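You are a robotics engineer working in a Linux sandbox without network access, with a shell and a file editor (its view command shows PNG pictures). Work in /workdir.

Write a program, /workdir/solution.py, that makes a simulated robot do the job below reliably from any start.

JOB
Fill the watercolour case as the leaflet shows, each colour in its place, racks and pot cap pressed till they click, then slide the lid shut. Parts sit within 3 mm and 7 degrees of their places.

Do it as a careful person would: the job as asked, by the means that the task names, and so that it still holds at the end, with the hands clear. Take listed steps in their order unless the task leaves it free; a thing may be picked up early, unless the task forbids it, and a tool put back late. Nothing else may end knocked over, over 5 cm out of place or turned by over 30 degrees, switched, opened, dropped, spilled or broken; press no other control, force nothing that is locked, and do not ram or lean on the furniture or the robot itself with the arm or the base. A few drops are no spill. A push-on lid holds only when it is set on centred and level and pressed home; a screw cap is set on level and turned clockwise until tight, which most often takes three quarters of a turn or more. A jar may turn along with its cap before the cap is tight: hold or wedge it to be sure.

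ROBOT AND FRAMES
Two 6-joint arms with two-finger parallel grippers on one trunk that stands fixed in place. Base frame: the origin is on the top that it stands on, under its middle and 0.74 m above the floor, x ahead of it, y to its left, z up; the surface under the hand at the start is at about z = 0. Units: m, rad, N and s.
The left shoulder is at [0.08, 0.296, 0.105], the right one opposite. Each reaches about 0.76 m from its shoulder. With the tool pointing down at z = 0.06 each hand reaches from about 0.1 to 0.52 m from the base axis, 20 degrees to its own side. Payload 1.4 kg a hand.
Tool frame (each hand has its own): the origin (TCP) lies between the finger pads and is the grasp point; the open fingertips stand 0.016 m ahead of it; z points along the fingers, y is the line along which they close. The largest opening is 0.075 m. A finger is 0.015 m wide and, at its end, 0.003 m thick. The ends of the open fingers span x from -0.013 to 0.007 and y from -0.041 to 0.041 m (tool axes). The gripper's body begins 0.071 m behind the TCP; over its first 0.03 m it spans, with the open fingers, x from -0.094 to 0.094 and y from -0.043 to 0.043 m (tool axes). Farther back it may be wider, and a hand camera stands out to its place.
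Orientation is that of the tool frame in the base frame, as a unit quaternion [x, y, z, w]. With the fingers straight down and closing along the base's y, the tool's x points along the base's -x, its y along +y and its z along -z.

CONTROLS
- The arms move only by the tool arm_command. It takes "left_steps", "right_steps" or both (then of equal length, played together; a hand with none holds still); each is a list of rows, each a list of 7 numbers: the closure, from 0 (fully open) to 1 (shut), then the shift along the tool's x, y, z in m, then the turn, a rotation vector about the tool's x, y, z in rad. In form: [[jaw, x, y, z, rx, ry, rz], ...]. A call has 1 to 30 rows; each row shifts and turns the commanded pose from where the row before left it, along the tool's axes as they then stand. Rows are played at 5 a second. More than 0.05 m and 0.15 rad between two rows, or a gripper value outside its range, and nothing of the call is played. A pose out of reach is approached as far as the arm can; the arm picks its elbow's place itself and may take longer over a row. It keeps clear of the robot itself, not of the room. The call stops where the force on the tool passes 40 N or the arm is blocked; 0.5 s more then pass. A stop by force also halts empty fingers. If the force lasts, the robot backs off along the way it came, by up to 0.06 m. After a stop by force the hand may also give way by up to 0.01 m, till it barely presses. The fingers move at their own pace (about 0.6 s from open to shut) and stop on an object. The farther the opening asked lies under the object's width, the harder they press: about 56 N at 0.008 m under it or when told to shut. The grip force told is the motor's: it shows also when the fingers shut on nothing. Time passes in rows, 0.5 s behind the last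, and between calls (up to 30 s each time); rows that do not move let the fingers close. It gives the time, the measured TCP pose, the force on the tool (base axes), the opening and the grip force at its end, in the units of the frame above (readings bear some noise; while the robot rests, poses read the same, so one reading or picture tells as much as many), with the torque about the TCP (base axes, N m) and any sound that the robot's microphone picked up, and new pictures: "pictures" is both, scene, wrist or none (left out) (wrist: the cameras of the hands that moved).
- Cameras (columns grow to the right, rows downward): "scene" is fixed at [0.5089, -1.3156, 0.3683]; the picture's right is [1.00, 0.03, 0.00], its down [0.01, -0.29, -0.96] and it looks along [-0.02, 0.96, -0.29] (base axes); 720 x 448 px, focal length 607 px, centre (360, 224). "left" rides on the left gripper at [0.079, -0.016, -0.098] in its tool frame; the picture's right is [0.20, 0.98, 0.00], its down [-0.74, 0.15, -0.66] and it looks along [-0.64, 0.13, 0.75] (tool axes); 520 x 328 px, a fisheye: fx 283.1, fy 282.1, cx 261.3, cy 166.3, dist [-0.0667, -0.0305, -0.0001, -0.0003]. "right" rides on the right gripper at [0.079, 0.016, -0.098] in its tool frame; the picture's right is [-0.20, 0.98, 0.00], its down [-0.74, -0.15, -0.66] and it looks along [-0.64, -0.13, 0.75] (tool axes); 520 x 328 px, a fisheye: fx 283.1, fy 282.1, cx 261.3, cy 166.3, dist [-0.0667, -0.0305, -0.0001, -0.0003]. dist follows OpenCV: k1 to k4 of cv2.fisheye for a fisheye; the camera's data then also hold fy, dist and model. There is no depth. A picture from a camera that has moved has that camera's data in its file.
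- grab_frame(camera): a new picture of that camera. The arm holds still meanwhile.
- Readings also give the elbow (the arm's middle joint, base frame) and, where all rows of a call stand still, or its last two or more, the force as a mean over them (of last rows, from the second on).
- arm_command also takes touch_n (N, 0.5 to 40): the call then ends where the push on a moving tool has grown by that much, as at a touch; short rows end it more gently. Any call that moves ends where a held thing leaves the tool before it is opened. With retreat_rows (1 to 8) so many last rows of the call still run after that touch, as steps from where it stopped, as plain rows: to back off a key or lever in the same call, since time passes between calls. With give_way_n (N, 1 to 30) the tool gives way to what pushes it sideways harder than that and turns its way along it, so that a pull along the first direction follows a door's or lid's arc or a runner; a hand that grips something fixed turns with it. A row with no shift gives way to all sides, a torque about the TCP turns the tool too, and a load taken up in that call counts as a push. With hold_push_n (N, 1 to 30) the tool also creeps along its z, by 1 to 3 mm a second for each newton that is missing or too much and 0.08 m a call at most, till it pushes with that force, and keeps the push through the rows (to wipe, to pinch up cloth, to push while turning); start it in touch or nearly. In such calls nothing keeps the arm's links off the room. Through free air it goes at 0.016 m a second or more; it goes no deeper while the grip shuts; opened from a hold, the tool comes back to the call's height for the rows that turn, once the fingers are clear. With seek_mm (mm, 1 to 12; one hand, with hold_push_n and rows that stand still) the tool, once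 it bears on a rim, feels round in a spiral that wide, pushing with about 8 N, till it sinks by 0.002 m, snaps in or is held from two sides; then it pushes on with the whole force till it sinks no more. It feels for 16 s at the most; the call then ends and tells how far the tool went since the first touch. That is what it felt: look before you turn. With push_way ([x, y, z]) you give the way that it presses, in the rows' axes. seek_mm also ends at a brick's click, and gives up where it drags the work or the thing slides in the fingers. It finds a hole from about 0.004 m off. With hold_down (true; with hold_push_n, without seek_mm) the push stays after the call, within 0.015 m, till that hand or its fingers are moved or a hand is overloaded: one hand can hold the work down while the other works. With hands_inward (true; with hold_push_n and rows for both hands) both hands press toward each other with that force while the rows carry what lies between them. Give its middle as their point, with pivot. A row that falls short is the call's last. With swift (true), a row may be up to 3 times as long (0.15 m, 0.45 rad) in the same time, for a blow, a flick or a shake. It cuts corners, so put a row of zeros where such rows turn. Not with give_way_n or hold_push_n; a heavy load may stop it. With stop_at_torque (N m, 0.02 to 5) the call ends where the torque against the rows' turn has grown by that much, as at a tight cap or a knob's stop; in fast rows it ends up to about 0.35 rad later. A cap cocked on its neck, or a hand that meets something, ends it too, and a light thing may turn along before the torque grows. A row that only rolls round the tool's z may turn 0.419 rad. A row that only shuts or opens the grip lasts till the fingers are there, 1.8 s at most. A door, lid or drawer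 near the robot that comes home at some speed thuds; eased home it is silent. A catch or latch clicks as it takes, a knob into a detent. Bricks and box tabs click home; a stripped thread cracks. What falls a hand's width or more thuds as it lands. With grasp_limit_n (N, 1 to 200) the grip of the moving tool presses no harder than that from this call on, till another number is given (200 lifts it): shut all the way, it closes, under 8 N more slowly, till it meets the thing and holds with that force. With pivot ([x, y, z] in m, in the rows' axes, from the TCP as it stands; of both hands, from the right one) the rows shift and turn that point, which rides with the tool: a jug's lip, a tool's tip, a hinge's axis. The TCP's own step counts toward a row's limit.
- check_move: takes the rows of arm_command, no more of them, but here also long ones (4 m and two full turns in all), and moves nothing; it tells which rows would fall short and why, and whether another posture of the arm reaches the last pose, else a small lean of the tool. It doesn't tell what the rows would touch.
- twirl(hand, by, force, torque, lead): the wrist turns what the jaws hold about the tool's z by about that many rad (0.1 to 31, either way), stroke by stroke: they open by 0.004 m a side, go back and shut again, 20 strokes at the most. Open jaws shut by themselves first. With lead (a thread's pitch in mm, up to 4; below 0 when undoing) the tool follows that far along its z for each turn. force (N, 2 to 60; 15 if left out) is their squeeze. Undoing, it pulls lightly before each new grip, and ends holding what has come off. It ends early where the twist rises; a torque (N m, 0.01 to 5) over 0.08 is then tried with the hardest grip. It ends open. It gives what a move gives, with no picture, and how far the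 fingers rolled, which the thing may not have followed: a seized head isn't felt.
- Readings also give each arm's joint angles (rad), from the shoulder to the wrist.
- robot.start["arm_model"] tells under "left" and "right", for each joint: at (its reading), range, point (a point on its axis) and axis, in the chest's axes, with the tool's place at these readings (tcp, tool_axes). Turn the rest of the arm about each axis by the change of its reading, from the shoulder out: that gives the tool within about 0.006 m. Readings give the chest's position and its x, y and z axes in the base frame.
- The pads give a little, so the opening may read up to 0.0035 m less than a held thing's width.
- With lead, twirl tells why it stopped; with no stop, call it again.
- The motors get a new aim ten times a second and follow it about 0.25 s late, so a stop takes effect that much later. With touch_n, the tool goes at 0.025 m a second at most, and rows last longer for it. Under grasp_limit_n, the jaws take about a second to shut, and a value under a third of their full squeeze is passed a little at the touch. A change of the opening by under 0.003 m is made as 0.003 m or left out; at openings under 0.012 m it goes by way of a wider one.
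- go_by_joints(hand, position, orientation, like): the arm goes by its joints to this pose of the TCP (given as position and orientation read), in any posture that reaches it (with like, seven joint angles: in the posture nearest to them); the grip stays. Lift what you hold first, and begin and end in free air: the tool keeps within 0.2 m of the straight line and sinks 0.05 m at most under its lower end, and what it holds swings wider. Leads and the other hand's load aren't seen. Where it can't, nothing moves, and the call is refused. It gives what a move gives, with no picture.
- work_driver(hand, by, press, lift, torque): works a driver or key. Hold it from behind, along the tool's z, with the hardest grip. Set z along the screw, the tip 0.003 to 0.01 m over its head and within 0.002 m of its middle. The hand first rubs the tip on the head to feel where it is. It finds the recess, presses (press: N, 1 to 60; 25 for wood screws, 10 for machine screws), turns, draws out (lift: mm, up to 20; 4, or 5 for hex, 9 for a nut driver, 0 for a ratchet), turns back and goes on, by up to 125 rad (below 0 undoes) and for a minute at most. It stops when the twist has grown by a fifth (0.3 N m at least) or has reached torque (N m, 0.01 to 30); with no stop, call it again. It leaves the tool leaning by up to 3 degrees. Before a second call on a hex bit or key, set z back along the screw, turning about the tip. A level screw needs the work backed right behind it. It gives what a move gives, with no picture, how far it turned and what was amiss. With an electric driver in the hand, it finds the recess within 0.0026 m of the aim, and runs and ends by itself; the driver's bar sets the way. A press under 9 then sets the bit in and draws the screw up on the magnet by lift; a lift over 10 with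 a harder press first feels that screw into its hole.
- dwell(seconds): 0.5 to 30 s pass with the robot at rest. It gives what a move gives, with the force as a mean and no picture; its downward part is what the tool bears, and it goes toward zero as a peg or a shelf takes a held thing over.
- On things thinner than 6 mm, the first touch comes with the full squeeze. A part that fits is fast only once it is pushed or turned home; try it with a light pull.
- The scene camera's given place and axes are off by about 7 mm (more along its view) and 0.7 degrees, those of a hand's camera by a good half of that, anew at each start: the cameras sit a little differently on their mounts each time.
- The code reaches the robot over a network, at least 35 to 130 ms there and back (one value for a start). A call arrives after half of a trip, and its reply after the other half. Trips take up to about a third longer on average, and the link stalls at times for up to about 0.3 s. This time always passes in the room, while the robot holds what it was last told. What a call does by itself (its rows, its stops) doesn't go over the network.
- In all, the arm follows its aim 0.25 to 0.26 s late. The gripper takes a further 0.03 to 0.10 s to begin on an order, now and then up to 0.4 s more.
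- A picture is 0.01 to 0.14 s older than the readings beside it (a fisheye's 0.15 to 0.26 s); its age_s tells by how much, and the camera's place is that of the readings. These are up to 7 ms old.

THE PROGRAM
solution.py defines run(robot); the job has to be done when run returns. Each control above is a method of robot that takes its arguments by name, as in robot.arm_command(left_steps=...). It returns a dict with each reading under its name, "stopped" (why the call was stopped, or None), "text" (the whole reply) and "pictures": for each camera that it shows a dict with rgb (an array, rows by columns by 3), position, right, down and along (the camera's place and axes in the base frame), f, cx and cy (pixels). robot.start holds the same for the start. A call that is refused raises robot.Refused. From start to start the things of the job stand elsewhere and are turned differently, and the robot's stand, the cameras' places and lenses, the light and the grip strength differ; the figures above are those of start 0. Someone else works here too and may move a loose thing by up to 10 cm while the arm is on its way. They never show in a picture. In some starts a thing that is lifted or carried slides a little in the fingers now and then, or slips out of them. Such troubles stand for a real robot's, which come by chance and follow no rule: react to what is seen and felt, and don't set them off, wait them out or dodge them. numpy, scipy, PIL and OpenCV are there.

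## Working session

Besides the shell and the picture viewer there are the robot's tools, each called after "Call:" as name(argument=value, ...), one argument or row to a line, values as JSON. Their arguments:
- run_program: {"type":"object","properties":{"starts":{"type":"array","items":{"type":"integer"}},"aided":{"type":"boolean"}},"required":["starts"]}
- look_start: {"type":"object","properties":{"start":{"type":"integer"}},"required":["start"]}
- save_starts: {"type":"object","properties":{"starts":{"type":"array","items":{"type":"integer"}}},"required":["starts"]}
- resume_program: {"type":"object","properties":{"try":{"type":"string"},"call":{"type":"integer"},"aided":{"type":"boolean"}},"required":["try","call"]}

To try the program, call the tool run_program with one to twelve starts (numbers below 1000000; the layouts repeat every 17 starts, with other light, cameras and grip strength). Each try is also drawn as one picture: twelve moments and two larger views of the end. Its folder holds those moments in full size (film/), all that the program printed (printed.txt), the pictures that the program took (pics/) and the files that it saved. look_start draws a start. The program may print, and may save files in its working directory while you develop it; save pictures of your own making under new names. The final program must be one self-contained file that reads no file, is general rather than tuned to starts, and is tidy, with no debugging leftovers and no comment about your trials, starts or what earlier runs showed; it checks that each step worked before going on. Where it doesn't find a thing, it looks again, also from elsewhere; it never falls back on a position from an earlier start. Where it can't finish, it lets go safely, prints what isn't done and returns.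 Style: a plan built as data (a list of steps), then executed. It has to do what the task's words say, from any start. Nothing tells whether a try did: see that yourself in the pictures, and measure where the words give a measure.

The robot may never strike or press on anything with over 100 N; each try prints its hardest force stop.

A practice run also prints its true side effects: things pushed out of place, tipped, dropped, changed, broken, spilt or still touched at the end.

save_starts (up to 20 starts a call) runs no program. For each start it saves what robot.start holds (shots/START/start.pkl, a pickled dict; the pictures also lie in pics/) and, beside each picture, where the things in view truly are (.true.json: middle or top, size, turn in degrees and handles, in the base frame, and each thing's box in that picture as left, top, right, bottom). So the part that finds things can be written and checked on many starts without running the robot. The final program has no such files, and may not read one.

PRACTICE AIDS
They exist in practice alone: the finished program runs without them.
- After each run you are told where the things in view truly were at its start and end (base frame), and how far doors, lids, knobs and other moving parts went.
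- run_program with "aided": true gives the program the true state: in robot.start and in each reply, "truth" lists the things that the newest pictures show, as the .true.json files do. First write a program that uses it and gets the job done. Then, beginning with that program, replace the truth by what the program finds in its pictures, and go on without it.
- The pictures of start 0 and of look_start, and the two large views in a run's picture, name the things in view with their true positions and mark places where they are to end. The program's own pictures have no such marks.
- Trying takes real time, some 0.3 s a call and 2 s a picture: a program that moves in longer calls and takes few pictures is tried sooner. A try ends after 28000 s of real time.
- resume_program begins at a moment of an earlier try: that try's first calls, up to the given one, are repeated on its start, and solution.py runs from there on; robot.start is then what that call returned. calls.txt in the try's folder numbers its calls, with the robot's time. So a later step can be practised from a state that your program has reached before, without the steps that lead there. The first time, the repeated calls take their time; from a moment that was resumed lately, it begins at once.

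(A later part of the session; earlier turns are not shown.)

```bash
cd /workdir && cat src/c_scene.py src/d_arm.py src/e_calibration.py
```

```text
# ---------------------------------------------------------------- large things by their colour
# The bench frame lies about mid-way along the leaflet's foot, with x pointing to the wall behind it.

BOARD_PLACES = [shift(-0.185, 0.3), shift(-0.185, -0.3)]


def grey_gain(rgb, usable):
    """Gains that make the commonest greyish colour of a picture, the table's, neutral."""
    pixels = cv2.blur(rgb.astype(np.float32), (3, 3))[usable] + 4
    pixels = pixels[(pixels.min(1) > 45) & (pixels.max(1) < 235)]
    chroma = np.log(pixels[:, ::2] / pixels[:, 1:2])
    middle = np.array([-0.05, -0.03])
    for width in (0.2, 0.12, 0.06, 0.06):
        middle = np.average(chroma, 0, np.exp(-0.5 * (norm(chroma - middle) / width) ** 2) + 1e-9)
    return np.exp([-middle[0], 0, -middle[1]])


def worth(view, points):
    """From 0 to 1, how good a look a view has at points."""
    rays = view.eye - points
    return view.sees(view.project(points)) * ramp(norm(rays), 0.6, 0.25) * ramp(unit(rays)[..., 2], 0.4, 0.95) ** 2


def best_place(score_of, T, xs, ys, degrees):
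    """Of the shifts and turns of T, the pose that scores best, and its score."""
    poses = T @ flat(*combinations(xs, ys, np.multiply(degrees, DEG)))
    scores = np.concatenate([score_of(poses[first:first + 4000]) for first in range(0, len(poses), 4000)])
    return poses[scores.argmax()], scores.max()


def around(reach, step):
    return np.linspace(-reach, reach, 2 * int(np.ceil(reach / step - 1e-6)) + 1)


def sweep(view, wire_of, T, reach, turn, size):
    """Of the level shifts up to reach and the turns up to turn degrees of a thing this size, the one on most edges."""
    wire = wire_of(apply(inv(T), view.eye), T[2, :3])
    wire = wire[::1 + len(wire) // 200]
    ahead, behind_it = (view.project(apply(T, wire[:, :3] + way * wire[:, 3:6])) for way in (1e-4, -1e-4))
    across = 2 * unit(ahead - behind_it)[:, ::-1] * (1, -1)
    sign, base = (wire[:, 6] == BRIGHT) * 1.0 - (wire[:, 6] == DARK), pose(T[:3, 3])

    def contrast(poses):
        pixels = view.project(apply(poses @ inv(base) @ T, wire[:, :3]))
        rise = sample(view.tone, pixels + across) - sample(view.tone, pixels - across)
        rise = np.where(sign, sign * rise.mean(-1), norm(rise) / np.sqrt(3)).clip(0)
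        return np.where(view.sees(pixels), rise / (rise + 0.6), 0.2).sum(-1)

    best, _ = best_place(contrast, base, around(reach, 0.0012), around(reach, 0.0012), around(turn, 0.0015 / size / DEG))
    return best @ inv(base) @ T


def quad_marks(corners):
    """Points inside and just outside a flat four-cornered thing, with weights that tell them apart."""
    a, b, _, d = corners
    marks = np.linspace(0.08, 0.92, 6)
    spots = [(u, v, 1 / 36) for u in marks for v in marks]
    spots += [(*p, -1 / 24) for m in marks for e in (-0.1, 1.1) for p in ((m, e), (e, m))]
    return MM * np.array([a + u * (b - a) + v * (d - a) for u, v, _ in spots]), np.array(spots)[:, 2]


def find_bench(view):
    """The bench's pose from the scene camera, by the white leaflet and the two blue boards before it."""
    grey = view.tone.mean(2)
    paper = cv2.morphologyEx(grey, cv2.MORPH_CLOSE, np.ones((15, 15), np.uint8))
    paper = ramp(paper, *np.percentile(grey, (70, 98))) * ramp(cv2.blur(paper - grey, (21, 21)), -0.6, 0.6)
    blue = ramp(-warmth(view.tone), 0.12, 0.3)
    paper, blue = (cv2.GaussianBlur(np.float32(image) - 0.3, (0, 0), 2.5) for image in (paper, blue))
    patterns = [(paper, np.eye(4), *quad_marks(leaflet_corners()))]
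    patterns += [(blue, place, *quad_marks(rectangle(*BOARD_SIZE, BOARD_HEIGHT))) for place in BOARD_PLACES]

    def match(poses):
        total = 0
        for image, place, points, weights in patterns:
            pixels = view.project(apply(poses @ place, points))
            total = total + (sample(image, pixels) * view.sees(pixels)) @ weights
        return total

    T, _ = best_place(match, shift(0.5), around(0.39, 0.03), around(0.69, 0.03), around(90, 5))
    T, score = best_place(match, T, around(0.03, 0.005), around(0.03, 0.005), around(4, 1))
    return T if score > 0.7 else None


def find_leaflet(views, T):
    """The leaflet's pose, from its white border in close pictures; None if that doesn't show."""
    corners = leaflet_corners()
    wire = loop(corners, BRIGHT, 14)
    inward = 0.004 * np.cross(unit(np.cross(corners[1] - corners[0], corners[3] - corners[0])), wire[:, 3:6])

    def contrast(poses):
        total = 0
        for view in views:
            inner, outer = (view.project(apply(poses, wire[:, :3] + way)) for way in (inward, -inward))
            white, beside = sample(view.tone, inner), sample(view.tone, outer)
            rise = ramp(white.min(-1) - beside.max(-1), 0.3, 1.5) * ramp(np.abs(warmth(beside)), 0.3, 0.2)
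            total = total + (rise * view.sees(inner) * view.sees(outer)).sum(-1)
        return total

    T, _ = best_place(contrast, T, around(0.06, 0.004), 0, around(7, 1))
    T, _ = best_place(contrast, T, 0, around(0.18, 0.003), 0)
    T, score = best_place(contrast, T, around(0.004, 0.002), around(0.004, 0.002), around(1, 0.5))
    return T if score > 40 else None


def blobs(views, mask_of, bench, height, step, trim):
    """Patches that a mask marks at a height over the bench: each one's pose, half length and half width."""
    x, y = np.meshgrid(np.arange(-0.6, 0.1, step), np.arange(-0.6, 0.6, step))
    points = apply(bench, np.dstack([x, y, 0 * x + height]))
    weights = [worth(view, points) ** 2 for view in views]
    marked = sum(weight * mask_of(sample(view.tone, view.project(points))) for view, weight in zip(views, weights))
    marked = np.uint8(marked > 0.4 * sum(weights) + 1e-4)
    for how, size in ((cv2.MORPH_CLOSE, 3), (cv2.MORPH_OPEN, trim)):
        marked = cv2.morphologyEx(marked, how, np.ones((size, size)))
    for blob in cv2.findContours(marked, cv2.RETR_EXTERNAL, cv2.CHAIN_APPROX_SIMPLE)[0]:
        (u, v), sides, degrees = cv2.minAreaRect(blob)
        T = bench @ flat(x[0, 0] + u * step, y[0, 0] + v * step, (degrees + 90 * (sides[0] < sides[1])) * DEG)
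        yield T, max(sides) * step / 2, min(sides) * step / 2


def find_case(views, bench):
    """About where the wooden case stands, maybe end for end; None if it doesn't show."""
    for T, length, width in blobs(views, lambda tone: ramp(warmth(tone), 0.15, 0.35), bench, MM * CASE_HEIGHT / 2, 0.006, 5):
        if abs(length - MM * CASE_LENGTH) < 0.03 > abs(width - MM * CASE_WIDTH):
            return T
    return None


# ---------------------------------------------------------------- one arm

FULL_GAP = 0.075
PAD = np.array([0.00075, 0, 0.0125])    # the point of the pads that takes a part, in the tool frame
PLAY = 0.001 * np.array([3.5, 1, 0.5, 2.5, 3.5, 2])      # a link trails its motor by this much
STIFFNESS = np.array([80, 80, 80, 10, 10, 10])           # of the motors, in N m per rad
FRICTION = 0.001 * np.array([5, 17, 12, 14, 14, 14])     # a motor trails its aim by this much
OFFSETS, SAG, MOUNT = slice(0, 6), slice(6, 9), slice(9, 15)
ERROR_DOUBT = np.array([0.03] + [0.05] * 5 + [0.03] * 3 + [0.004] * 3 + [0.012] * 3)


def levers(q):
    """How far out the hand hangs from the shoulder, the elbow and the wrist, in the joints' places."""
    slope = q[..., 1] + q[..., 2] - np.pi / 2
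    wrist = -0.13 * np.sin(slope + q[..., 3] - np.pi / 2)
    elbow = wrist + FOREARM[0] * np.cos(slope) + FOREARM[1] * np.sin(slope)
    return np.stack([elbow + UPPER_ARM * np.sin(q[..., 1]), elbow, wrist], -1)


class Arm:
    """An arm with what is known of its errors. Joint angles are the links' true ones unless named motor or aim."""

    def __init__(self, robot, name):
        self.robot, self.name, self.side = robot, name, 1 if name == "left" else -1
        points = robot.start["arm_model"][name]["point"]
        self.root = np.round(robot.start["chest position"], 2) * (1, 1, 0) + (*points[0][:2], robot.start["chest position"][2])
        self.errors = np.zeros(len(ERROR_DOUBT))
        self.motor, self.way = None, np.zeros(6)
        self.read(robot.start)
        self.nominal_mount = inv(forward(self.root, self.motor)) @ View(robot.start["pictures"][name]).T
        self.aim, self.synced = self.motor.copy(), False
        self.opening, self.stopped = self.gap, None
        self.held = self.hold = None    # the part in the fingers, and its pose in the tool frame
        self.gain = np.ones(3)          # the camera's white balance
        self.probe = View(robot.start["pictures"][name])    # to try out what a picture would show
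        self.probe.T = self.mount
        self.probe.blocked |= self.probe.cover([np.vstack(finger_hulls(gap)[:4]) for gap in (0, FULL_GAP)] + finger_hulls(0)[4:], 4)
        self.probe.blocked[:12] = self.probe.blocked[-12:] = True

    def read(self, reply):
        j, s = reply[self.name + "_joint angles"], self.side
        motor = np.array([-s * j[0], j[1], j[3], j[4], s * (j[5] - np.pi / 2), s * j[6]])
        position = forward(self.root, motor)[:3, 3]
        J = jacobian(self.root, motor, position)[:3]
        motor += J.T @ np.linalg.solve(J @ J.T + 0.02 * np.eye(3), reply[self.name + "_position"] - position)
        if self.motor is not None:
            self.way = np.clip(self.way + (motor - self.motor) / np.maximum(PLAY, 0.002), -1, 1)
        self.motor, self.reply = motor, reply
        self.gap = reply[self.name + "_finger_gap"]
        self.force = np.array(reply[self.name + "_contact_force"])

    def bend(self, q):
        """True minus motor angles, without the play."""
        bend = np.zeros(np.shape(q)) + self.errors[OFFSETS]
        bend[..., 1:4] += self.errors[SAG] * levers(q)
        return bend

    def joints(self, motor, way):
        return motor + self.bend(motor) - PLAY * way

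    @property
    def q(self):
        return self.joints(self.motor, self.way)

    @property
    def tool(self):
        return forward(self.root, self.q)

    @property
    def mount(self):
        return nudge(self.nominal_mount, self.errors[MOUNT])

    def slack(self, q):
        """How far the motors stay from their limits at these angles; -1 where there are none."""
        motor = q - self.bend(q)
        return np.nan_to_num(np.minimum(motor - JOINT_LOW, JOINT_HIGH - motor).min(-1), nan=-1)

    def balls(self):
        upper, fore, tool = arm_balls(self.root, self.q)
        return np.vstack([upper, fore, placed(tool, hand_balls(self.side, self.gap))])

    def outline(self, q):
        """Fewer and larger balls round the arm at some angles."""
        upper, fore, tool = arm_balls(self.root, q)
        return np.vstack([upper, fore, placed(tool, HAND_OUTLINE)])

    def sync(self):
        """Aim the motors at where they stand, so that their aim is known again."""
        motor = np.clip(self.motor, JOINT_LOW + 0.01, JOINT_HIGH - 0.01)
        T = forward(self.root, motor)
        self.read(self.robot.go_by_joints(hand=self.name, position=T[:3, 3].tolist(),
                                          orientation=Rotation.from_matrix(T[:3, :3]).as_quat().tolist()))
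        self.aim, self.synced = motor, True

    def play(self, aims, pace=0.04, still=0, **options):
        """Lead the motors' aim through a list of angles, by at most pace metres a row."""
        path = [self.aim]
        for aim in np.clip(np.reshape(aims, (-1, 6)), JOINT_LOW, JOINT_HIGH):
            poses = forward(self.root, np.linspace(path[-1], aim, 9))
            steps = between(poses[:-1], poses[1:])
            count = 8 * max(norm(steps[:, :3]).max() / pace, norm(steps[:, 3:]).max() / min(0.135, 5 * pace))
            path += list(np.linspace(path[-1], aim, int(count) + 2)[1:])
        poses = forward(self.root, np.array(path + path[-1:] * still))
        steps = inv(poses[:-1]) @ poses[1:]
        rows = np.c_[np.full(len(steps), np.clip(1 - self.opening / FULL_GAP, 0, 1)), steps[:, :3, 3], rotvec(steps)]
        for first in range(0, len(rows), 30):
            reply = self.robot.arm_command(**{self.name + "_steps": rows[first:first + 30].tolist()}, **options)
            self.read(reply)
            self.aim, self.stopped = path[min(first + 30, len(path) - 1)], reply["stopped"]
            if self.stopped or np.abs(self.aim - self.motor).max() > 0.35:
                self.aim, self.synced = self.motor.copy(), False
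                raise Trouble(f"the {self.name} arm was stopped: {self.stopped or 'it fell short'}")

    def follow(self, path, pace=0.04, still=1, **options):
        """Lead the links through a list of angles, aiming ahead of them by the friction and the play."""
        aims, last, lead = [], self.q, self.aim - self.motor + PLAY * self.way
        for q in path:
            lead = np.where(np.abs(q - last) > 0.002, np.sign(q - last) * (FRICTION + PLAY), lead)
            last = np.where(np.abs(q - last) > 0.002, q, last)
            aims.append(q - self.bend(q - self.bend(q)) + lead)
        self.play(aims, pace, still, **options)

    def glide(self, *targets, pace=0.012, **options):
        """Lead the tool along straight lines through poses."""
        poses = [self.tool]
        for T in targets:
            start, step = poses[-1], between(poses[-1], T)
            shares = np.linspace(0, 1, 2 + int(max(norm(step[:3]), 0.15 * norm(step[3:])) / max(0.9 * pace, 0.005)))
            poses += [nudge(start, share * step) for share in shares[1:]]
        path = inverse(self.root, np.array(poses[1:]))
        if np.isnan(path).any():
            raise Trouble(f"the {self.name} arm can't reach")
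        self.follow(path, pace, **options)

    def push(self, force, point=PAD, **options):
        """Aim the motors so that a point of the tool bears on what it touches with a force."""
        torques = jacobian(self.root, self.q, apply(self.tool, point))[:3].T @ force
        self.play([self.motor + torques / STIFFNESS + FRICTION * np.clip(torques / STIFFNESS / FRICTION, -1, 1)], **options)

    def grip(self, opening, **options):
        self.opening = opening
        self.play([], still=2, **options)

    def look(self, bodies):
        """A picture, in which the balls bodies stand in the way."""
        view = View(self.robot.grab_frame(camera=self.name)["pictures"][self.name])
        view.arm, view.motor, view.way, view.gap, view.bodies = self, self.motor, self.way, self.gap, bodies
        self.locate(view)
        self.mask(view)
        return view

    def locate(self, view):
        view.tool = forward(self.root, self.joints(view.motor, view.way))
        view.T = view.tool @ self.mount

    def mask(self, view):
        view.balance(self.gain)
        fingers = view.cover([apply(view.tool, hull) for hull in finger_hulls(view.gap)], 3)
        view.blocked = view.off_lens | fingers | view.cover_balls(view.bodies)


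# ---------------------------------------------------------------- calibration

JOINT_NOISE = 0.001 * np.array([2, 2, 2, 3, 3, 3])
FIT_NOISE = np.diag([0.0003] * 3 + [0.0015] * 3) ** 2


@dataclass(eq=False)
class Landmark:
    """A thing that stands level on the table."""
    T: np.ndarray
    outline: object
    wire: object
    doubt: tuple = (0.04, 0.04, 0.1)


def both_parts(turn):
    """A turn applied to the shift and to the rotation of a nudge."""
    return np.kron(np.eye(2), turn[:3, :3])


class Calibration:
    """Least squares for the arms' errors and the landmarks' places from fits in many pictures."""

    def __init__(self, arms):
        self.arms, self.landmarks, self.guesses, self.sightings = arms, [], [], {}
        self.doubt = np.tile(ERROR_DOUBT, len(arms))
        self.covariance = np.diag(self.doubt ** 2)

    def add(self, landmark):
        self.landmarks.append(landmark)
        self.guesses.append(landmark.T)
        self.doubt = np.r_[self.doubt, landmark.doubt]
        self.covariance = block_diag(self.covariance, np.diag(np.square(landmark.doubt)))
        return landmark

    def model(self, view, landmark):
        """Where a landmark (None: the tool) should be, how the unknowns nudge it in the picture, and the noise."""
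        T = view.tool if landmark is None else landmark.T
        J, noise = np.zeros((6, len(self.doubt))), FIT_NOISE
        own = J[:, len(ERROR_DOUBT) * self.arms.index(view.arm):]
        camera = pose(view.eye, view.tool[:3, :3])
        own[:, MOUNT] = -np.c_[np.vstack([camera[:3, :3], np.zeros((3, 3))]), twists([camera] * 3, range(3), T[:3, 3])]
        if landmark is not None:
            joints = jacobian(view.arm.root, view.motor, T[:3, 3])
            own[:, OFFSETS], own[:, SAG] = -joints, -joints[:, 1:4] * levers(view.motor)
            first = len(ERROR_DOUBT) * len(self.arms) + 3 * self.landmarks.index(landmark)
            J[:, first:first + 3] = np.eye(6)[:, [0, 1, 5]]
            noise = noise + (joints * JOINT_NOISE ** 2) @ joints.T
        return T, J, noise

    def sight(self, view, landmark, coarse=False):
        """Fit a landmark (None: the fingers) in a picture, as far from its place as the doubt allows."""
        T, J, noise = self.model(view, landmark)
        spread = J @ self.covariance @ J.T + noise
        pixels = view.focal[0] * np.sqrt(np.trace(spread[:3, :3])) / norm(T[:3, 3] - view.eye)
        reaches = [r for r in (40, 24, 14, 8) if r < 3 * pixels] + [5, 3, 2]
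        if landmark is None:
            found = fit(view, lambda eye, up: finger_wire(view.gap, eye), T, 4 * spread, reaches, blocked=view.off_lens)
        elif coarse:
            found = fit(view, landmark.outline, T, 4 * spread, reaches[:-1])
        else:
            found = fit(view, landmark.wire, T, 4 * spread, reaches)
        self.sightings.pop((view, landmark), None)
        if found.count >= 25 and found.score > 0.4:
            turn = both_parts(view.T)
            self.sightings[view, landmark] = inv(view.T) @ found.T, turn.T @ found.info @ turn * (0.01 if coarse else 0.1)
        return found

    def solve(self, rounds=4):
        for _ in range(rounds):
            moved = [between(guess, landmark.T)[[0, 1, 5]] for guess, landmark in zip(self.guesses, self.landmarks)]
            H = np.diag(self.doubt ** -2)
            g = -H @ np.concatenate([arm.errors for arm in self.arms] + moved)
            self.misfits = {}
            for (view, landmark), (seen, info) in self.sightings.items():
                view.arm.locate(view)
                T, J, noise = self.model(view, landmark)
                turn = both_parts(view.T)
                info = turn @ info @ turn.T
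                weight, miss = np.linalg.solve(np.eye(6) + info @ noise, info), between(T, view.T @ seen)
                doubt = J @ self.covariance @ J.T
                misfit = self.misfits[view, landmark] = miss @ np.linalg.solve(np.eye(6) + weight @ doubt, weight) @ miss
                weight /= 1 + (misfit / 20) ** 2
                H, g = H + J.T @ weight @ J, g + J.T @ weight @ miss
            self.covariance = np.linalg.inv(H)
            steps = np.split(self.covariance @ g, np.cumsum([len(ERROR_DOUBT)] * len(self.arms) + [3] * len(self.landmarks)))
            for arm, step in zip(self.arms, steps):
                arm.errors = arm.errors + step
            for landmark, step in zip(self.landmarks, steps[len(self.arms):]):
                landmark.T = nudge(landmark.T, np.r_[step[:2], 0, 0, 0, step[2]])
```

```bash
cd /workdir && cat src/f_parts.py src/g_room.py src/h_survey.py
```

```text
# ---------------------------------------------------------------- the parts and how to find them

# Tones on a scale on which the table has TABLE_TONE.
TABLE_TONE, WHITE = 12, {None: (15.5, 15.3, 15.5)}
PAINTS = {"yellow": (17.3, 16, 8.1), "orange": (17.1, 12.1, 7.2), "red": (14.7, 8.2, 8.4), "pink": (17.1, 13, 15),
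          "purple": (11.5, 8.9, 13.2), "blue": (8, 9.8, 15.4), "teal": (7.8, 13.8, 14.5), "green": (8.6, 13.1, 8.3),
          "brown": (11.4, 9.4, 8.1), "black": (8.6, 8.5, 8.5)}
TOP_TONES = {"rack": (13.9, 13.8, 14.1), "well": (13.2, 13.1, 13.2), "pot": (11.9, 12, 12.3),
             "cap": (7.5, 9.6, 13.8), "brush": (13, 8.3, 8.5)}


def unlike(tone, colour):
    """The squared distance of a tone from a colour, in units of what shade and glare do to it."""
    seen, wanted = np.log(tone), np.log(colour)
    light = seen.mean(-1) - wanted.mean()
    hue = wanted - wanted.mean()
    off = seen - wanted - light[..., None]
    paler = off @ unit(hue)
    return (light / 0.13) ** 2 + (paler / (0.03 + 0.22 * norm(hue))) ** 2 + (norm(off) ** 2 - paler ** 2) / 0.035 ** 2


def upright(x, y, z):
    return (-x, -y, 0), (x, y, z)


class Kind:
    """A sort of part: its wire, its boxes in mm, the turns that leave it the same and the ways it can lie."""

    def __init__(self, name, count, wire, boxes, symmetry, turns=(), patch=None, propped=0):
        self.name, self.count, self.wire, self.boxes, self.symmetry = name, count, wire, boxes, symmetry
        self.patch = patch          # where its paint shows, in mm: half length, half width, height
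        self.propped = propped      # how high over the board it is laid out
        self.round = len(symmetry) > 2 and symmetry[1, 2, 2] == 1
        low, high = MM * np.array(boxes[0])
        self.middle, self.half = (low + high) / 2, (high - low) / 2
        self.corners = MM * np.vstack([box_corners(*box) for box in boxes])
        self.surface = np.c_[(*combinations(*(np.linspace(a, b, np.clip(int((b - a) / 0.001), 2, 45)) for a, b in zip(low, high))),)]
        self.surface = self.surface[box_distance(self.surface, low, high) > -1e-6]
        if self.round:
            self.surface = self.surface[norm(self.surface[:, :2]) <= high[0]]
        self.rim = ring(high[0] / MM, 0, ANY)[:, :3] if self.round else self.corners
        self.rests = [shift(z=-apply(turn @ pose(-self.middle), self.corners)[:, 2].min()) @ turn @ pose(-self.middle)
                      for turn in (np.eye(4), *turns)]
        radius = self.half.min()
        centres = combinations(*(np.linspace(a + radius, b - radius, 1 + int(np.ceil((b - a - 2 * radius) / 0.03 - 1e-6)))
                                 for a, b in zip(low, high)))
        self.balls = np.c_[(*centres, np.full(len(centres[0]), radius))]


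HALF_TURN, ALL_ROUND = np.array([0, np.pi]), np.arange(24) * 15 * DEG
ON_SIDE, ON_END, OVER = rot_y(np.pi / 2), rot_x(np.pi / 2), rot_y(np.pi)
PAN_KIND = Kind("pan", 10, pan_wire, [upright(10, 15, 14)], rot_z(HALF_TURN), (ON_SIDE, ON_END, OVER), (6, 10, 14))
RACK_KIND = Kind("rack", 2, rack_wire, [upright(*RACK)], rot_z(HALF_TURN))
WELL_KIND = Kind("well", 2, well_wire, [upright(16, 16, 17)], rot_z(ALL_ROUND), (ON_SIDE,))
POT_KIND = Kind("pot", 1, pot_wire, [upright(19, 19, 24)], rot_z(ALL_ROUND), (ON_SIDE,))
CAP_KIND = Kind("cap", 1, cap_wire, [upright(CAP[0], *CAP)], rot_z(ALL_ROUND), (), (11, 11, 10))
BRUSH_KIND = Kind("brush", 1, brush_wire, [((-80, -4.5, -4.5), (80, 4.5, 4.5))], rot_x(ALL_ROUND), (), (35, 1, 3), 7.5)
LID_KIND = Kind("lid", 1, lid_wire, [upright(*LID), upright(*HANDLE)], rot_z(HALF_TURN), propped=7)
KINDS = (LID_KIND, RACK_KIND, BRUSH_KIND, CAP_KIND, WELL_KIND, POT_KIND, PAN_KIND)


@dataclass(eq=False)
class Part:
    kind: Kind
    T: np.ndarray
    score: float = 0.0
    tone: np.ndarray = None
    colour: str = None          # of a pan's paint, once that has been seen
    seat: np.ndarray = None     # its pose in the case, once it is there

    @property
    def middle(self):
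        return apply(self.T, self.kind.middle)

    def overlaps(self, other):
        return any(box_distance(apply(inv(a.T), b.middle) - a.kind.middle, -a.kind.half, a.kind.half) < 0.9 * b.kind.half[:2].min()
                   for a, b in ((self, other), (other, self)))


def paint_at(view, kind, T):
    """The tone of a part's paint if it lies at T, or None where that doesn't show."""
    if kind.patch is None:
        return None
    if kind is not BRUSH_KIND and apply(inv(T), view.eye)[2] < MM * kind.patch[2] + 0.2 * norm(view.eye - T[:3, 3]):
        return None
    x, y = combinations(np.linspace(-1, 1, 5), np.linspace(-1, 1, 5))
    pixels = view.project(apply(T, MM * np.c_[x, y, 1 + 0 * x] * kind.patch))
    shown = view.sees(pixels)
    return np.median(sample(view.tone, pixels[shown]), 0) if shown.sum() > 5 else None


class Mosaic:
    """Several views merged into a plan of the edges that lie at a height over the ground."""
    STEP, WAYS = 0.0015, 12

    def __init__(self, views, ground, low, high, height):
        x, y = np.meshgrid(*(np.arange(a, b, self.STEP) for a, b in zip(low, high)))
        self.points = np.dstack([x, y, ground(np.dstack([x, y, 0 * x]), 0.01) + height])
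        edges, self.seen = np.zeros(x.shape + (2,), np.float32), np.zeros(x.shape, np.float32)
        for view in views:
            rows, columns = np.nonzero(worth(view, self.points[::8, ::8]) > 0.01)
            if len(rows) == 0:
                continue
            window = tuple(slice(max(0, 8 * i.min() - 8), 8 * i.max() + 8) for i in (rows, columns))
            weight = cv2.erode(np.float32(worth(view, self.points[window])), np.ones((3, 3)))
            plan = sample(view.tone, view.project(self.points[window]))
            gx, gy = (cv2.Sobel(plan, cv2.CV_32F, *order, scale=1 / 8) for order in ((1, 0), (0, 1)))
            tensor = np.dstack([(gx * gx - gy * gy).mean(2), 2 * (gx * gy).mean(2), (gx * gx + gy * gy).mean(2)])
            tensor = cv2.GaussianBlur(tensor, (0, 0), 0.9)
            edges[window] += tensor[..., :2] * (weight / (tensor[..., 2] + 0.16 ** 2))[..., None]
            self.seen[window] += weight
        edges /= self.seen[..., None] + 0.01
        angles = 2 * np.pi * np.arange(self.WAYS) / self.WAYS
        self.maps = [np.pad(edges @ np.float32([-np.cos(a), -np.sin(a)]), 100) for a in angles]

    def peaks(self, wire, period):
        """The level poses that best fit a wire seen from above, the best first."""
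        wire = wire[np.linspace(0, len(wire) - 1, min(len(wire), 56)).astype(int)]
        height, width = self.seen.shape
        best, turn = np.full((height, width), -1, np.float32), np.zeros((height, width))
        for yaw in np.arange(0, period + 1e-6, np.clip(0.003 / norm(wire[:, :2]).max(), 0.035, 0.17)):
            spots = np.round(apply(rot_z(yaw), wire[:, :3]) / self.STEP).astype(int) + 100
            ways = np.round((np.arctan2(wire[:, 4], wire[:, 3]) + yaw) * self.WAYS / np.pi).astype(int) % self.WAYS
            total = np.zeros((height, width), np.float32)
            for (u, v, _), way in zip(spots, ways):
                total += self.maps[way][v:v + height, u:u + width]
            turn[total > best] = yaw
            np.maximum(best, total, out=best)
        best /= len(wire)
        rows, columns = np.nonzero((best == cv2.dilate(best, np.ones((9, 9)))) & (best > 0.17))
        found = sorted(zip(best[rows, columns], rows, columns), reverse=True)[:80]
        return [pose(self.points[r, c]) @ rot_z(turn[r, c]) for _, r, c in found]


# ---------------------------------------------------------------- the room and ways through it

WALL = 0.17
SLATS = [((13, y - 4, 0), (113, y + 4, 14)) for y in (75, -75)]
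BRUSH_RESTS = [((a, y - 3, 0), (b, y + 3, top)) for y in (55, -48) for a, b, top in ((-57, -53, 20), (-53, -43, 13.5), (-43, -39, 20))]
FORKS = [((x - 3, -7.5, 0), (x + 3, 7.5, 34)) for x in (-110, 26.5)]
PARKED = np.array([0, -0.75, 2.15, 1.2, 0, 0])
HEADROOM = 0.02


def posture(reach, height, tilt):
    """The angles that hold the tool so far out and up, tilted outward by so many degrees."""
    return inverse(0.105 * UP, shift(reach, 0, height) @ rot_y(-tilt * DEG) @ DOWN)


def lifted(arm, q, height):
    """Angles near q that hold the tool about that much higher."""
    J = jacobian(arm.root, q, forward(arm.root, q)[:3, 3]) * np.array([1, 1, 1, 0.15, 0.15, 0.15])[:, None]
    return q + J.T @ np.linalg.solve(J @ J.T + 0.0005 * np.eye(6), np.r_[height * UP, 0, 0, 0])


class Room:
    """What is known to stand where, and how clear of it an arm stays."""

    def __init__(self, arms, bench):
        self.arms, self.bench = arms, bench
        self.leaflet, self.leaflet_doubt = bench, (0.035, 0.15)
        self.boards, self.case, self.parts = [], None, []

    def other(self, arm):
        return self.arms[1 - self.arms.index(arm)]

    def look(self, arm):
        return arm.look(np.vstack([MAST_BALLS, arm_balls(arm.root, arm.q)[0], self.other(arm).balls()]))

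    def ground(self, points, soft=0.001):
        """The height of the table or board under points."""
        half = MM * np.array(BOARD_SIZE)
        beside = [box_distance(apply(inv(board.T), points)[..., :2], -half, half) for board in self.boards]
        return MM * BOARD_HEIGHT * ramp(np.min(beside, 0), soft, -soft)

    def furniture(self):
        """The boards and the case as boxes: a pose, and a low and a high corner in mm."""
        if self.case is None:
            return [(self.bench, (-600, -750, 0), (0, 750, CASE_HEIGHT))]
        return ([(board.T, *upright(*BOARD_SIZE, BOARD_HEIGHT)) for board in self.boards]
                + [(self.boards[1].T, *box) for box in SLATS + BRUSH_RESTS]
                + [(self.case.T, *box) for box in CASE_WALLS + FORKS])

    def settled(self, kind, T, grow=0.0):
        """The pose in which a part comes to rest if let down from the level pose T, with its supports grown a little."""
        points = apply(T, kind.surface)
        points = points[points[:, 2] < points[:, 2].min() + 0.0008]
        support = np.zeros(len(points))
        for place, low, high in self.furniture():
            if high[2] != 20 or kind is not BRUSH_KIND:
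                over = box_distance(apply(inv(place), points)[:, :2], MM * np.array(low[:2]), MM * np.array(high[:2])) < grow
                support[over] = np.maximum(support[over], MM * high[2])
        middle, slope = apply(T, kind.middle), np.zeros(2)
        for step in (0.07, 0.012, 0.002):
            slopes = slope + step * np.c_[(*combinations(around(6, 1), around(6, 1)),)]
            lifts = (support - points[:, 2] - slopes @ (points - middle)[:, :2].T).max(1)
            best = (lifts + 0.0005 * norm(slopes)).argmin()
            slope = slopes[best]
        return pose(middle + lifts[best] * UP) @ rot((slope[1], -slope[0], 0)) @ pose(-middle) @ T

    def boxes(self, skip=()):
        return self.furniture() + [(part.T, *box) for part in self.parts if part not in skip for box in part.kind.boxes]

    def low_gap(self, balls, boxes):
        """The gap between balls and the table with these boxes on it, as far as it is small."""
        gaps = balls[..., 2] - balls[..., 3]
        low = gaps < MM * CASE_HEIGHT + 2 * HEADROOM
        near, least = balls[low], gaps[low]
        for T, *corners in boxes if len(near) else ():
            corners = MM * np.array(corners)
            centre, size = apply(T, corners.mean(0)), norm(corners[1] - corners[0]) / 2 + 2 * HEADROOM
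            close = norm(near[:, :2] - centre[:2]) - near[:, 3] < size
            gap = box_distance(apply(inv(T), near[close, :3]), *corners) - near[close, 3]
            least[close] = np.minimum(least[close], gap)
        gaps[low] = least
        return gaps.min(-1)

    def high_gap(self, balls):
        """The gap between balls and the leaflet, the wall and the camera mast."""
        x, y, z = np.moveaxis(apply(inv(self.leaflet), balls[..., :3]), -1, 0)
        (back, top), (depth, width) = MM * np.array(LEAFLET_TOP), self.leaflet_doubt
        leaflet = np.max([(z * back - x * top) / np.hypot(back, top) - depth, np.abs(y) - MM * LEAFLET_WIDTH - width, z - top - depth], 0)
        wall = WALL - apply(inv(self.bench), balls[..., :3])[..., 0]
        return np.minimum((np.minimum(leaflet, wall) - balls[..., 3]).min(-1), ball_gap(balls, MAST_BALLS) - 0.004)

    def clearance(self, arm, q, gap, load=None, boxes=None, planning=False):
        """How clear of everything an arm is at each of the angles q, with load as balls in the tool frame."""
        upper, fore, tool = arm_balls(arm.root, q)
        balls = hand_balls(arm.side, gap) if load is None else np.vstack([load, hand_balls(arm.side, gap)])
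        hand = placed(tool, balls)
        whole = np.concatenate([hand[..., ::2, :], hand[..., -1:, :], fore, upper[..., 3:, :]], -2)
        other = self.other(arm)
        other = other.outline(np.r_[other.q[0], PARKED[1:]] if planning else other.q)
        return np.min([self.low_gap(np.concatenate([hand, fore[..., -2:, :]], -2), self.boxes([arm.held]) if boxes is None else boxes),
                       self.high_gap(whole), ball_gap(whole, other) - 0.008,
                       3 * ball_gap(hand, upper), 0.7 * arm.slack(q)], 0)

    def route(self, arm, goal):
        """Angles that lead to goal with headroom, which is less only near the ends; short steps where it is small."""
        start, random = arm.q, np.random.default_rng(0)
        load = None if arm.held is None else placed(arm.hold, arm.held.kind.balls)
        gap, boxes = max(arm.gap, arm.opening), self.boxes([arm.held])

        def paced(vias):
            path = [start, *vias, goal]
            legs = [np.linspace(a, b, 3 + int(40 * np.abs(a - b) @ (0.7, 0.6, 0.5, 0.3, 0.3, 0.15))) for a, b in zip(path, path[1:])]
            q = np.vstack(legs)
            if arm.slack(q).min() < min(0.01, arm.slack(start)):
                return None
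            gaps = self.clearance(arm, q, gap, load, boxes)
            needed = [gaps[end] - 0.002 + 0.03 * np.abs(q - q[end]).max(1) for end in (0, -1)]
            if np.any(gaps < np.minimum(np.min(needed, 0), HEADROOM)):
                return None
            poses = forward(arm.root, q)
            steps = between(poses[:-1], poses[1:])
            lengths = np.max([norm(steps[:, :3]), 0.3 * norm(steps[:, 3:]), 0.3 * np.abs(np.diff(q, axis=0)).max(1)], 0)
            rows = np.r_[0, np.cumsum(lengths / np.clip(0.8 * gaps[1:], 0.01, 0.037))]
            return np.transpose([np.interp(np.linspace(0, rows[-1], int(rows[-1]) + 2)[1:], rows, angles) for angles in q.T])

        def folded(q, like):
            return np.r_[q[0], like[1:5], q[5]]

        tries = [[]]
        for height in (0.02, 0.045, 0.08, 0.13):
            a, b = lifted(arm, start, height), lifted(arm, goal, height)
            tries += [[a], [b], [a, b]]
        for like in (posture(0.3, 0.17, 8), posture(0.17, 0.16, 5), PARKED):
            for ends in ((start, goal), (lifted(arm, start, 0.06), lifted(arm, goal, 0.06))):
                a, b = (folded(q, like) for q in ends)
                tries += [[ends[0], *vias, ends[1]] for vias in ([a], [b], [a, b])]
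        for count in [1] * 30 + [2] * 90:
            yaws = random.uniform(min(start[0], goal[0]) - 0.6, max(start[0], goal[0]) + 0.6, count)
            tries.append([np.r_[yaw, random.choice([PARKED, posture(random.uniform(0.16, 0.4), 0.17, 8)])[1:5],
                                random.choice([start[5], goal[5], random.uniform(-2, 2)])] for yaw in yaws])
        for vias in tries:
            if (path := paced(vias)) is not None:
                return path
        raise Trouble(f"the {arm.name} arm has no free way")

    def travel(self, arm, goal, **options):
        arm.follow(self.route(arm, goal), **options)

    def park(self, arm):
        """Fold an arm over its base, turned as little as will do."""
        goals = PARKED + np.outer(arm.q[0] + np.array([0, 0.3, -0.3, 0.6, -0.6, 1, -1, 1.5, -1.5]), np.eye(6)[0])
        self.travel(arm, goals[np.argmax(np.minimum(self.clearance(arm, goals, arm.gap), HEADROOM))])


# ---------------------------------------------------------------- looking over the bench

VIEWPOINTS = np.array([posture(*place) + (yaw * DEG, 0, 0, 0, 0, roll * DEG)
                       for place in ((0.16, 0.16, 5), (0.28, 0.17, 8), (0.40, 0.17, 12), (0.48, 0.17, 27), (0.55, 0.15, 38))
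                       for yaw in range(-140, 141, 10) for roll in (0, 80, -80)])


def scan(room, arm, points, least, gaps=None):
    """Take pictures until one more would show fewer than least points that need it."""
    choices = VIEWPOINTS[room.clearance(arm, VIEWPOINTS, FULL_GAP) > HEADROOM]
    shown = []
    for arm.probe.T in forward(arm.root, choices) @ arm.mount:
        rays = arm.probe.eye - points
        shown.append(arm.probe.sees(arm.probe.project(points)) * ramp(norm(rays), 0.46, 0.38) * ramp(unit(rays)[:, 2], 0.55, 0.68))
    need, shown, chosen, views = np.ones(len(points)), np.array(shown), [], []
    while np.minimum(shown, need).sum(1).max() >= least:
        best = np.minimum(shown, need).sum(1).argmax()
        chosen.append(best)
        need, shown[best] = np.maximum(need - 0.75 * shown[best], 0), 0
    while chosen:
        chosen.sort(key=lambda k: np.abs((choices[k] - arm.q) * (2, 1, 1, 1, 1, 0.7)).max())
        arm.opening = gaps[len(views) % len(gaps)] if gaps else arm.opening
        try:
            way = room.route(arm, choices[chosen.pop(0)])
        except Trouble:
            continue
        arm.follow(way, still=2)
        views.append(room.look(arm))
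    return views


def bench_points(room):
    """Points all over the part of the table where things may lie."""
    x, y = combinations(np.arange(-0.54, 0.05, 0.03), np.arange(-0.51, 0.52, 0.03))
    points = apply(room.bench, np.c_[x, y, 0.01 + 0 * x])[(x < 0) | (np.abs(y) > 0.22)]
    reach = np.min([norm(points[:, :2] - arm.root[:2]) for arm in room.arms], 0)
    return points[(reach > 0.06) & (reach < 0.8) & (norm(points[:, :2]) > 0.07)]


def showing(views, point, least=0.0):
    """The views that show a point, the best first."""
    return sorted((view for view in views if worth(view, point) > least), key=lambda view: -worth(view, point))


def calibrate(room, views):
    """Work out the arms' errors and where the boards, the case and the leaflet stand."""
    calibration = Calibration(room.arms)
    room.boards = [calibration.add(Landmark(room.bench @ place, board_outline, board_wire)) for place in BOARD_PLACES]

    def refine(landmarks, *passes):
        for coarse in passes:
            for view in views:
                view.arm.locate(view)
                for landmark in landmarks:
                    calibration.sight(view, landmark, coarse)
            calibration.solve(5)
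        for view in views:
            view.arm.locate(view)
            view.arm.mask(view)

    for arm in room.arms:
        own = [view for view in views if view.arm is arm]
        if own:
            arm.gain = grey_gain(np.vstack([view.rgb for view in own]), np.vstack([~view.blocked for view in own]))
        for view in own[:6]:
            arm.locate(view)
            calibration.sight(view, None)
            calibration.solve(1)
    refine([])
    refine(room.boards, True, True)
    T = find_case(views, room.bench)
    if T is None:
        raise Trouble("the case was not found")
    room.case = calibration.add(Landmark(T, case_outline, case_wire, (0.02, 0.02, 0.1)))
    refine(room.boards + [room.case], True, True)
    room.case.T = calibration.guesses[-1] = open_end(room.case.T, views)
    refine(room.boards + [room.case], False, False)
    T = find_leaflet(views, room.bench)
    if T is not None:
        room.leaflet, room.leaflet_doubt = T, (0.005, 0.005)
    return calibration


def open_end(T, views):
    """Of a pose of the case and the same turned end for end, the one that fits the pictures."""
    def agreement(T):
        fits = [fit(view, case_wire, T, (0.003,) * 3 + (0.01,) * 3) for view in showing(views, T[:3, 3])[:5]]
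        return sum(found.score * found.count for found in fits)
    return max(T, T @ rot_z(np.pi), key=agreement)
```

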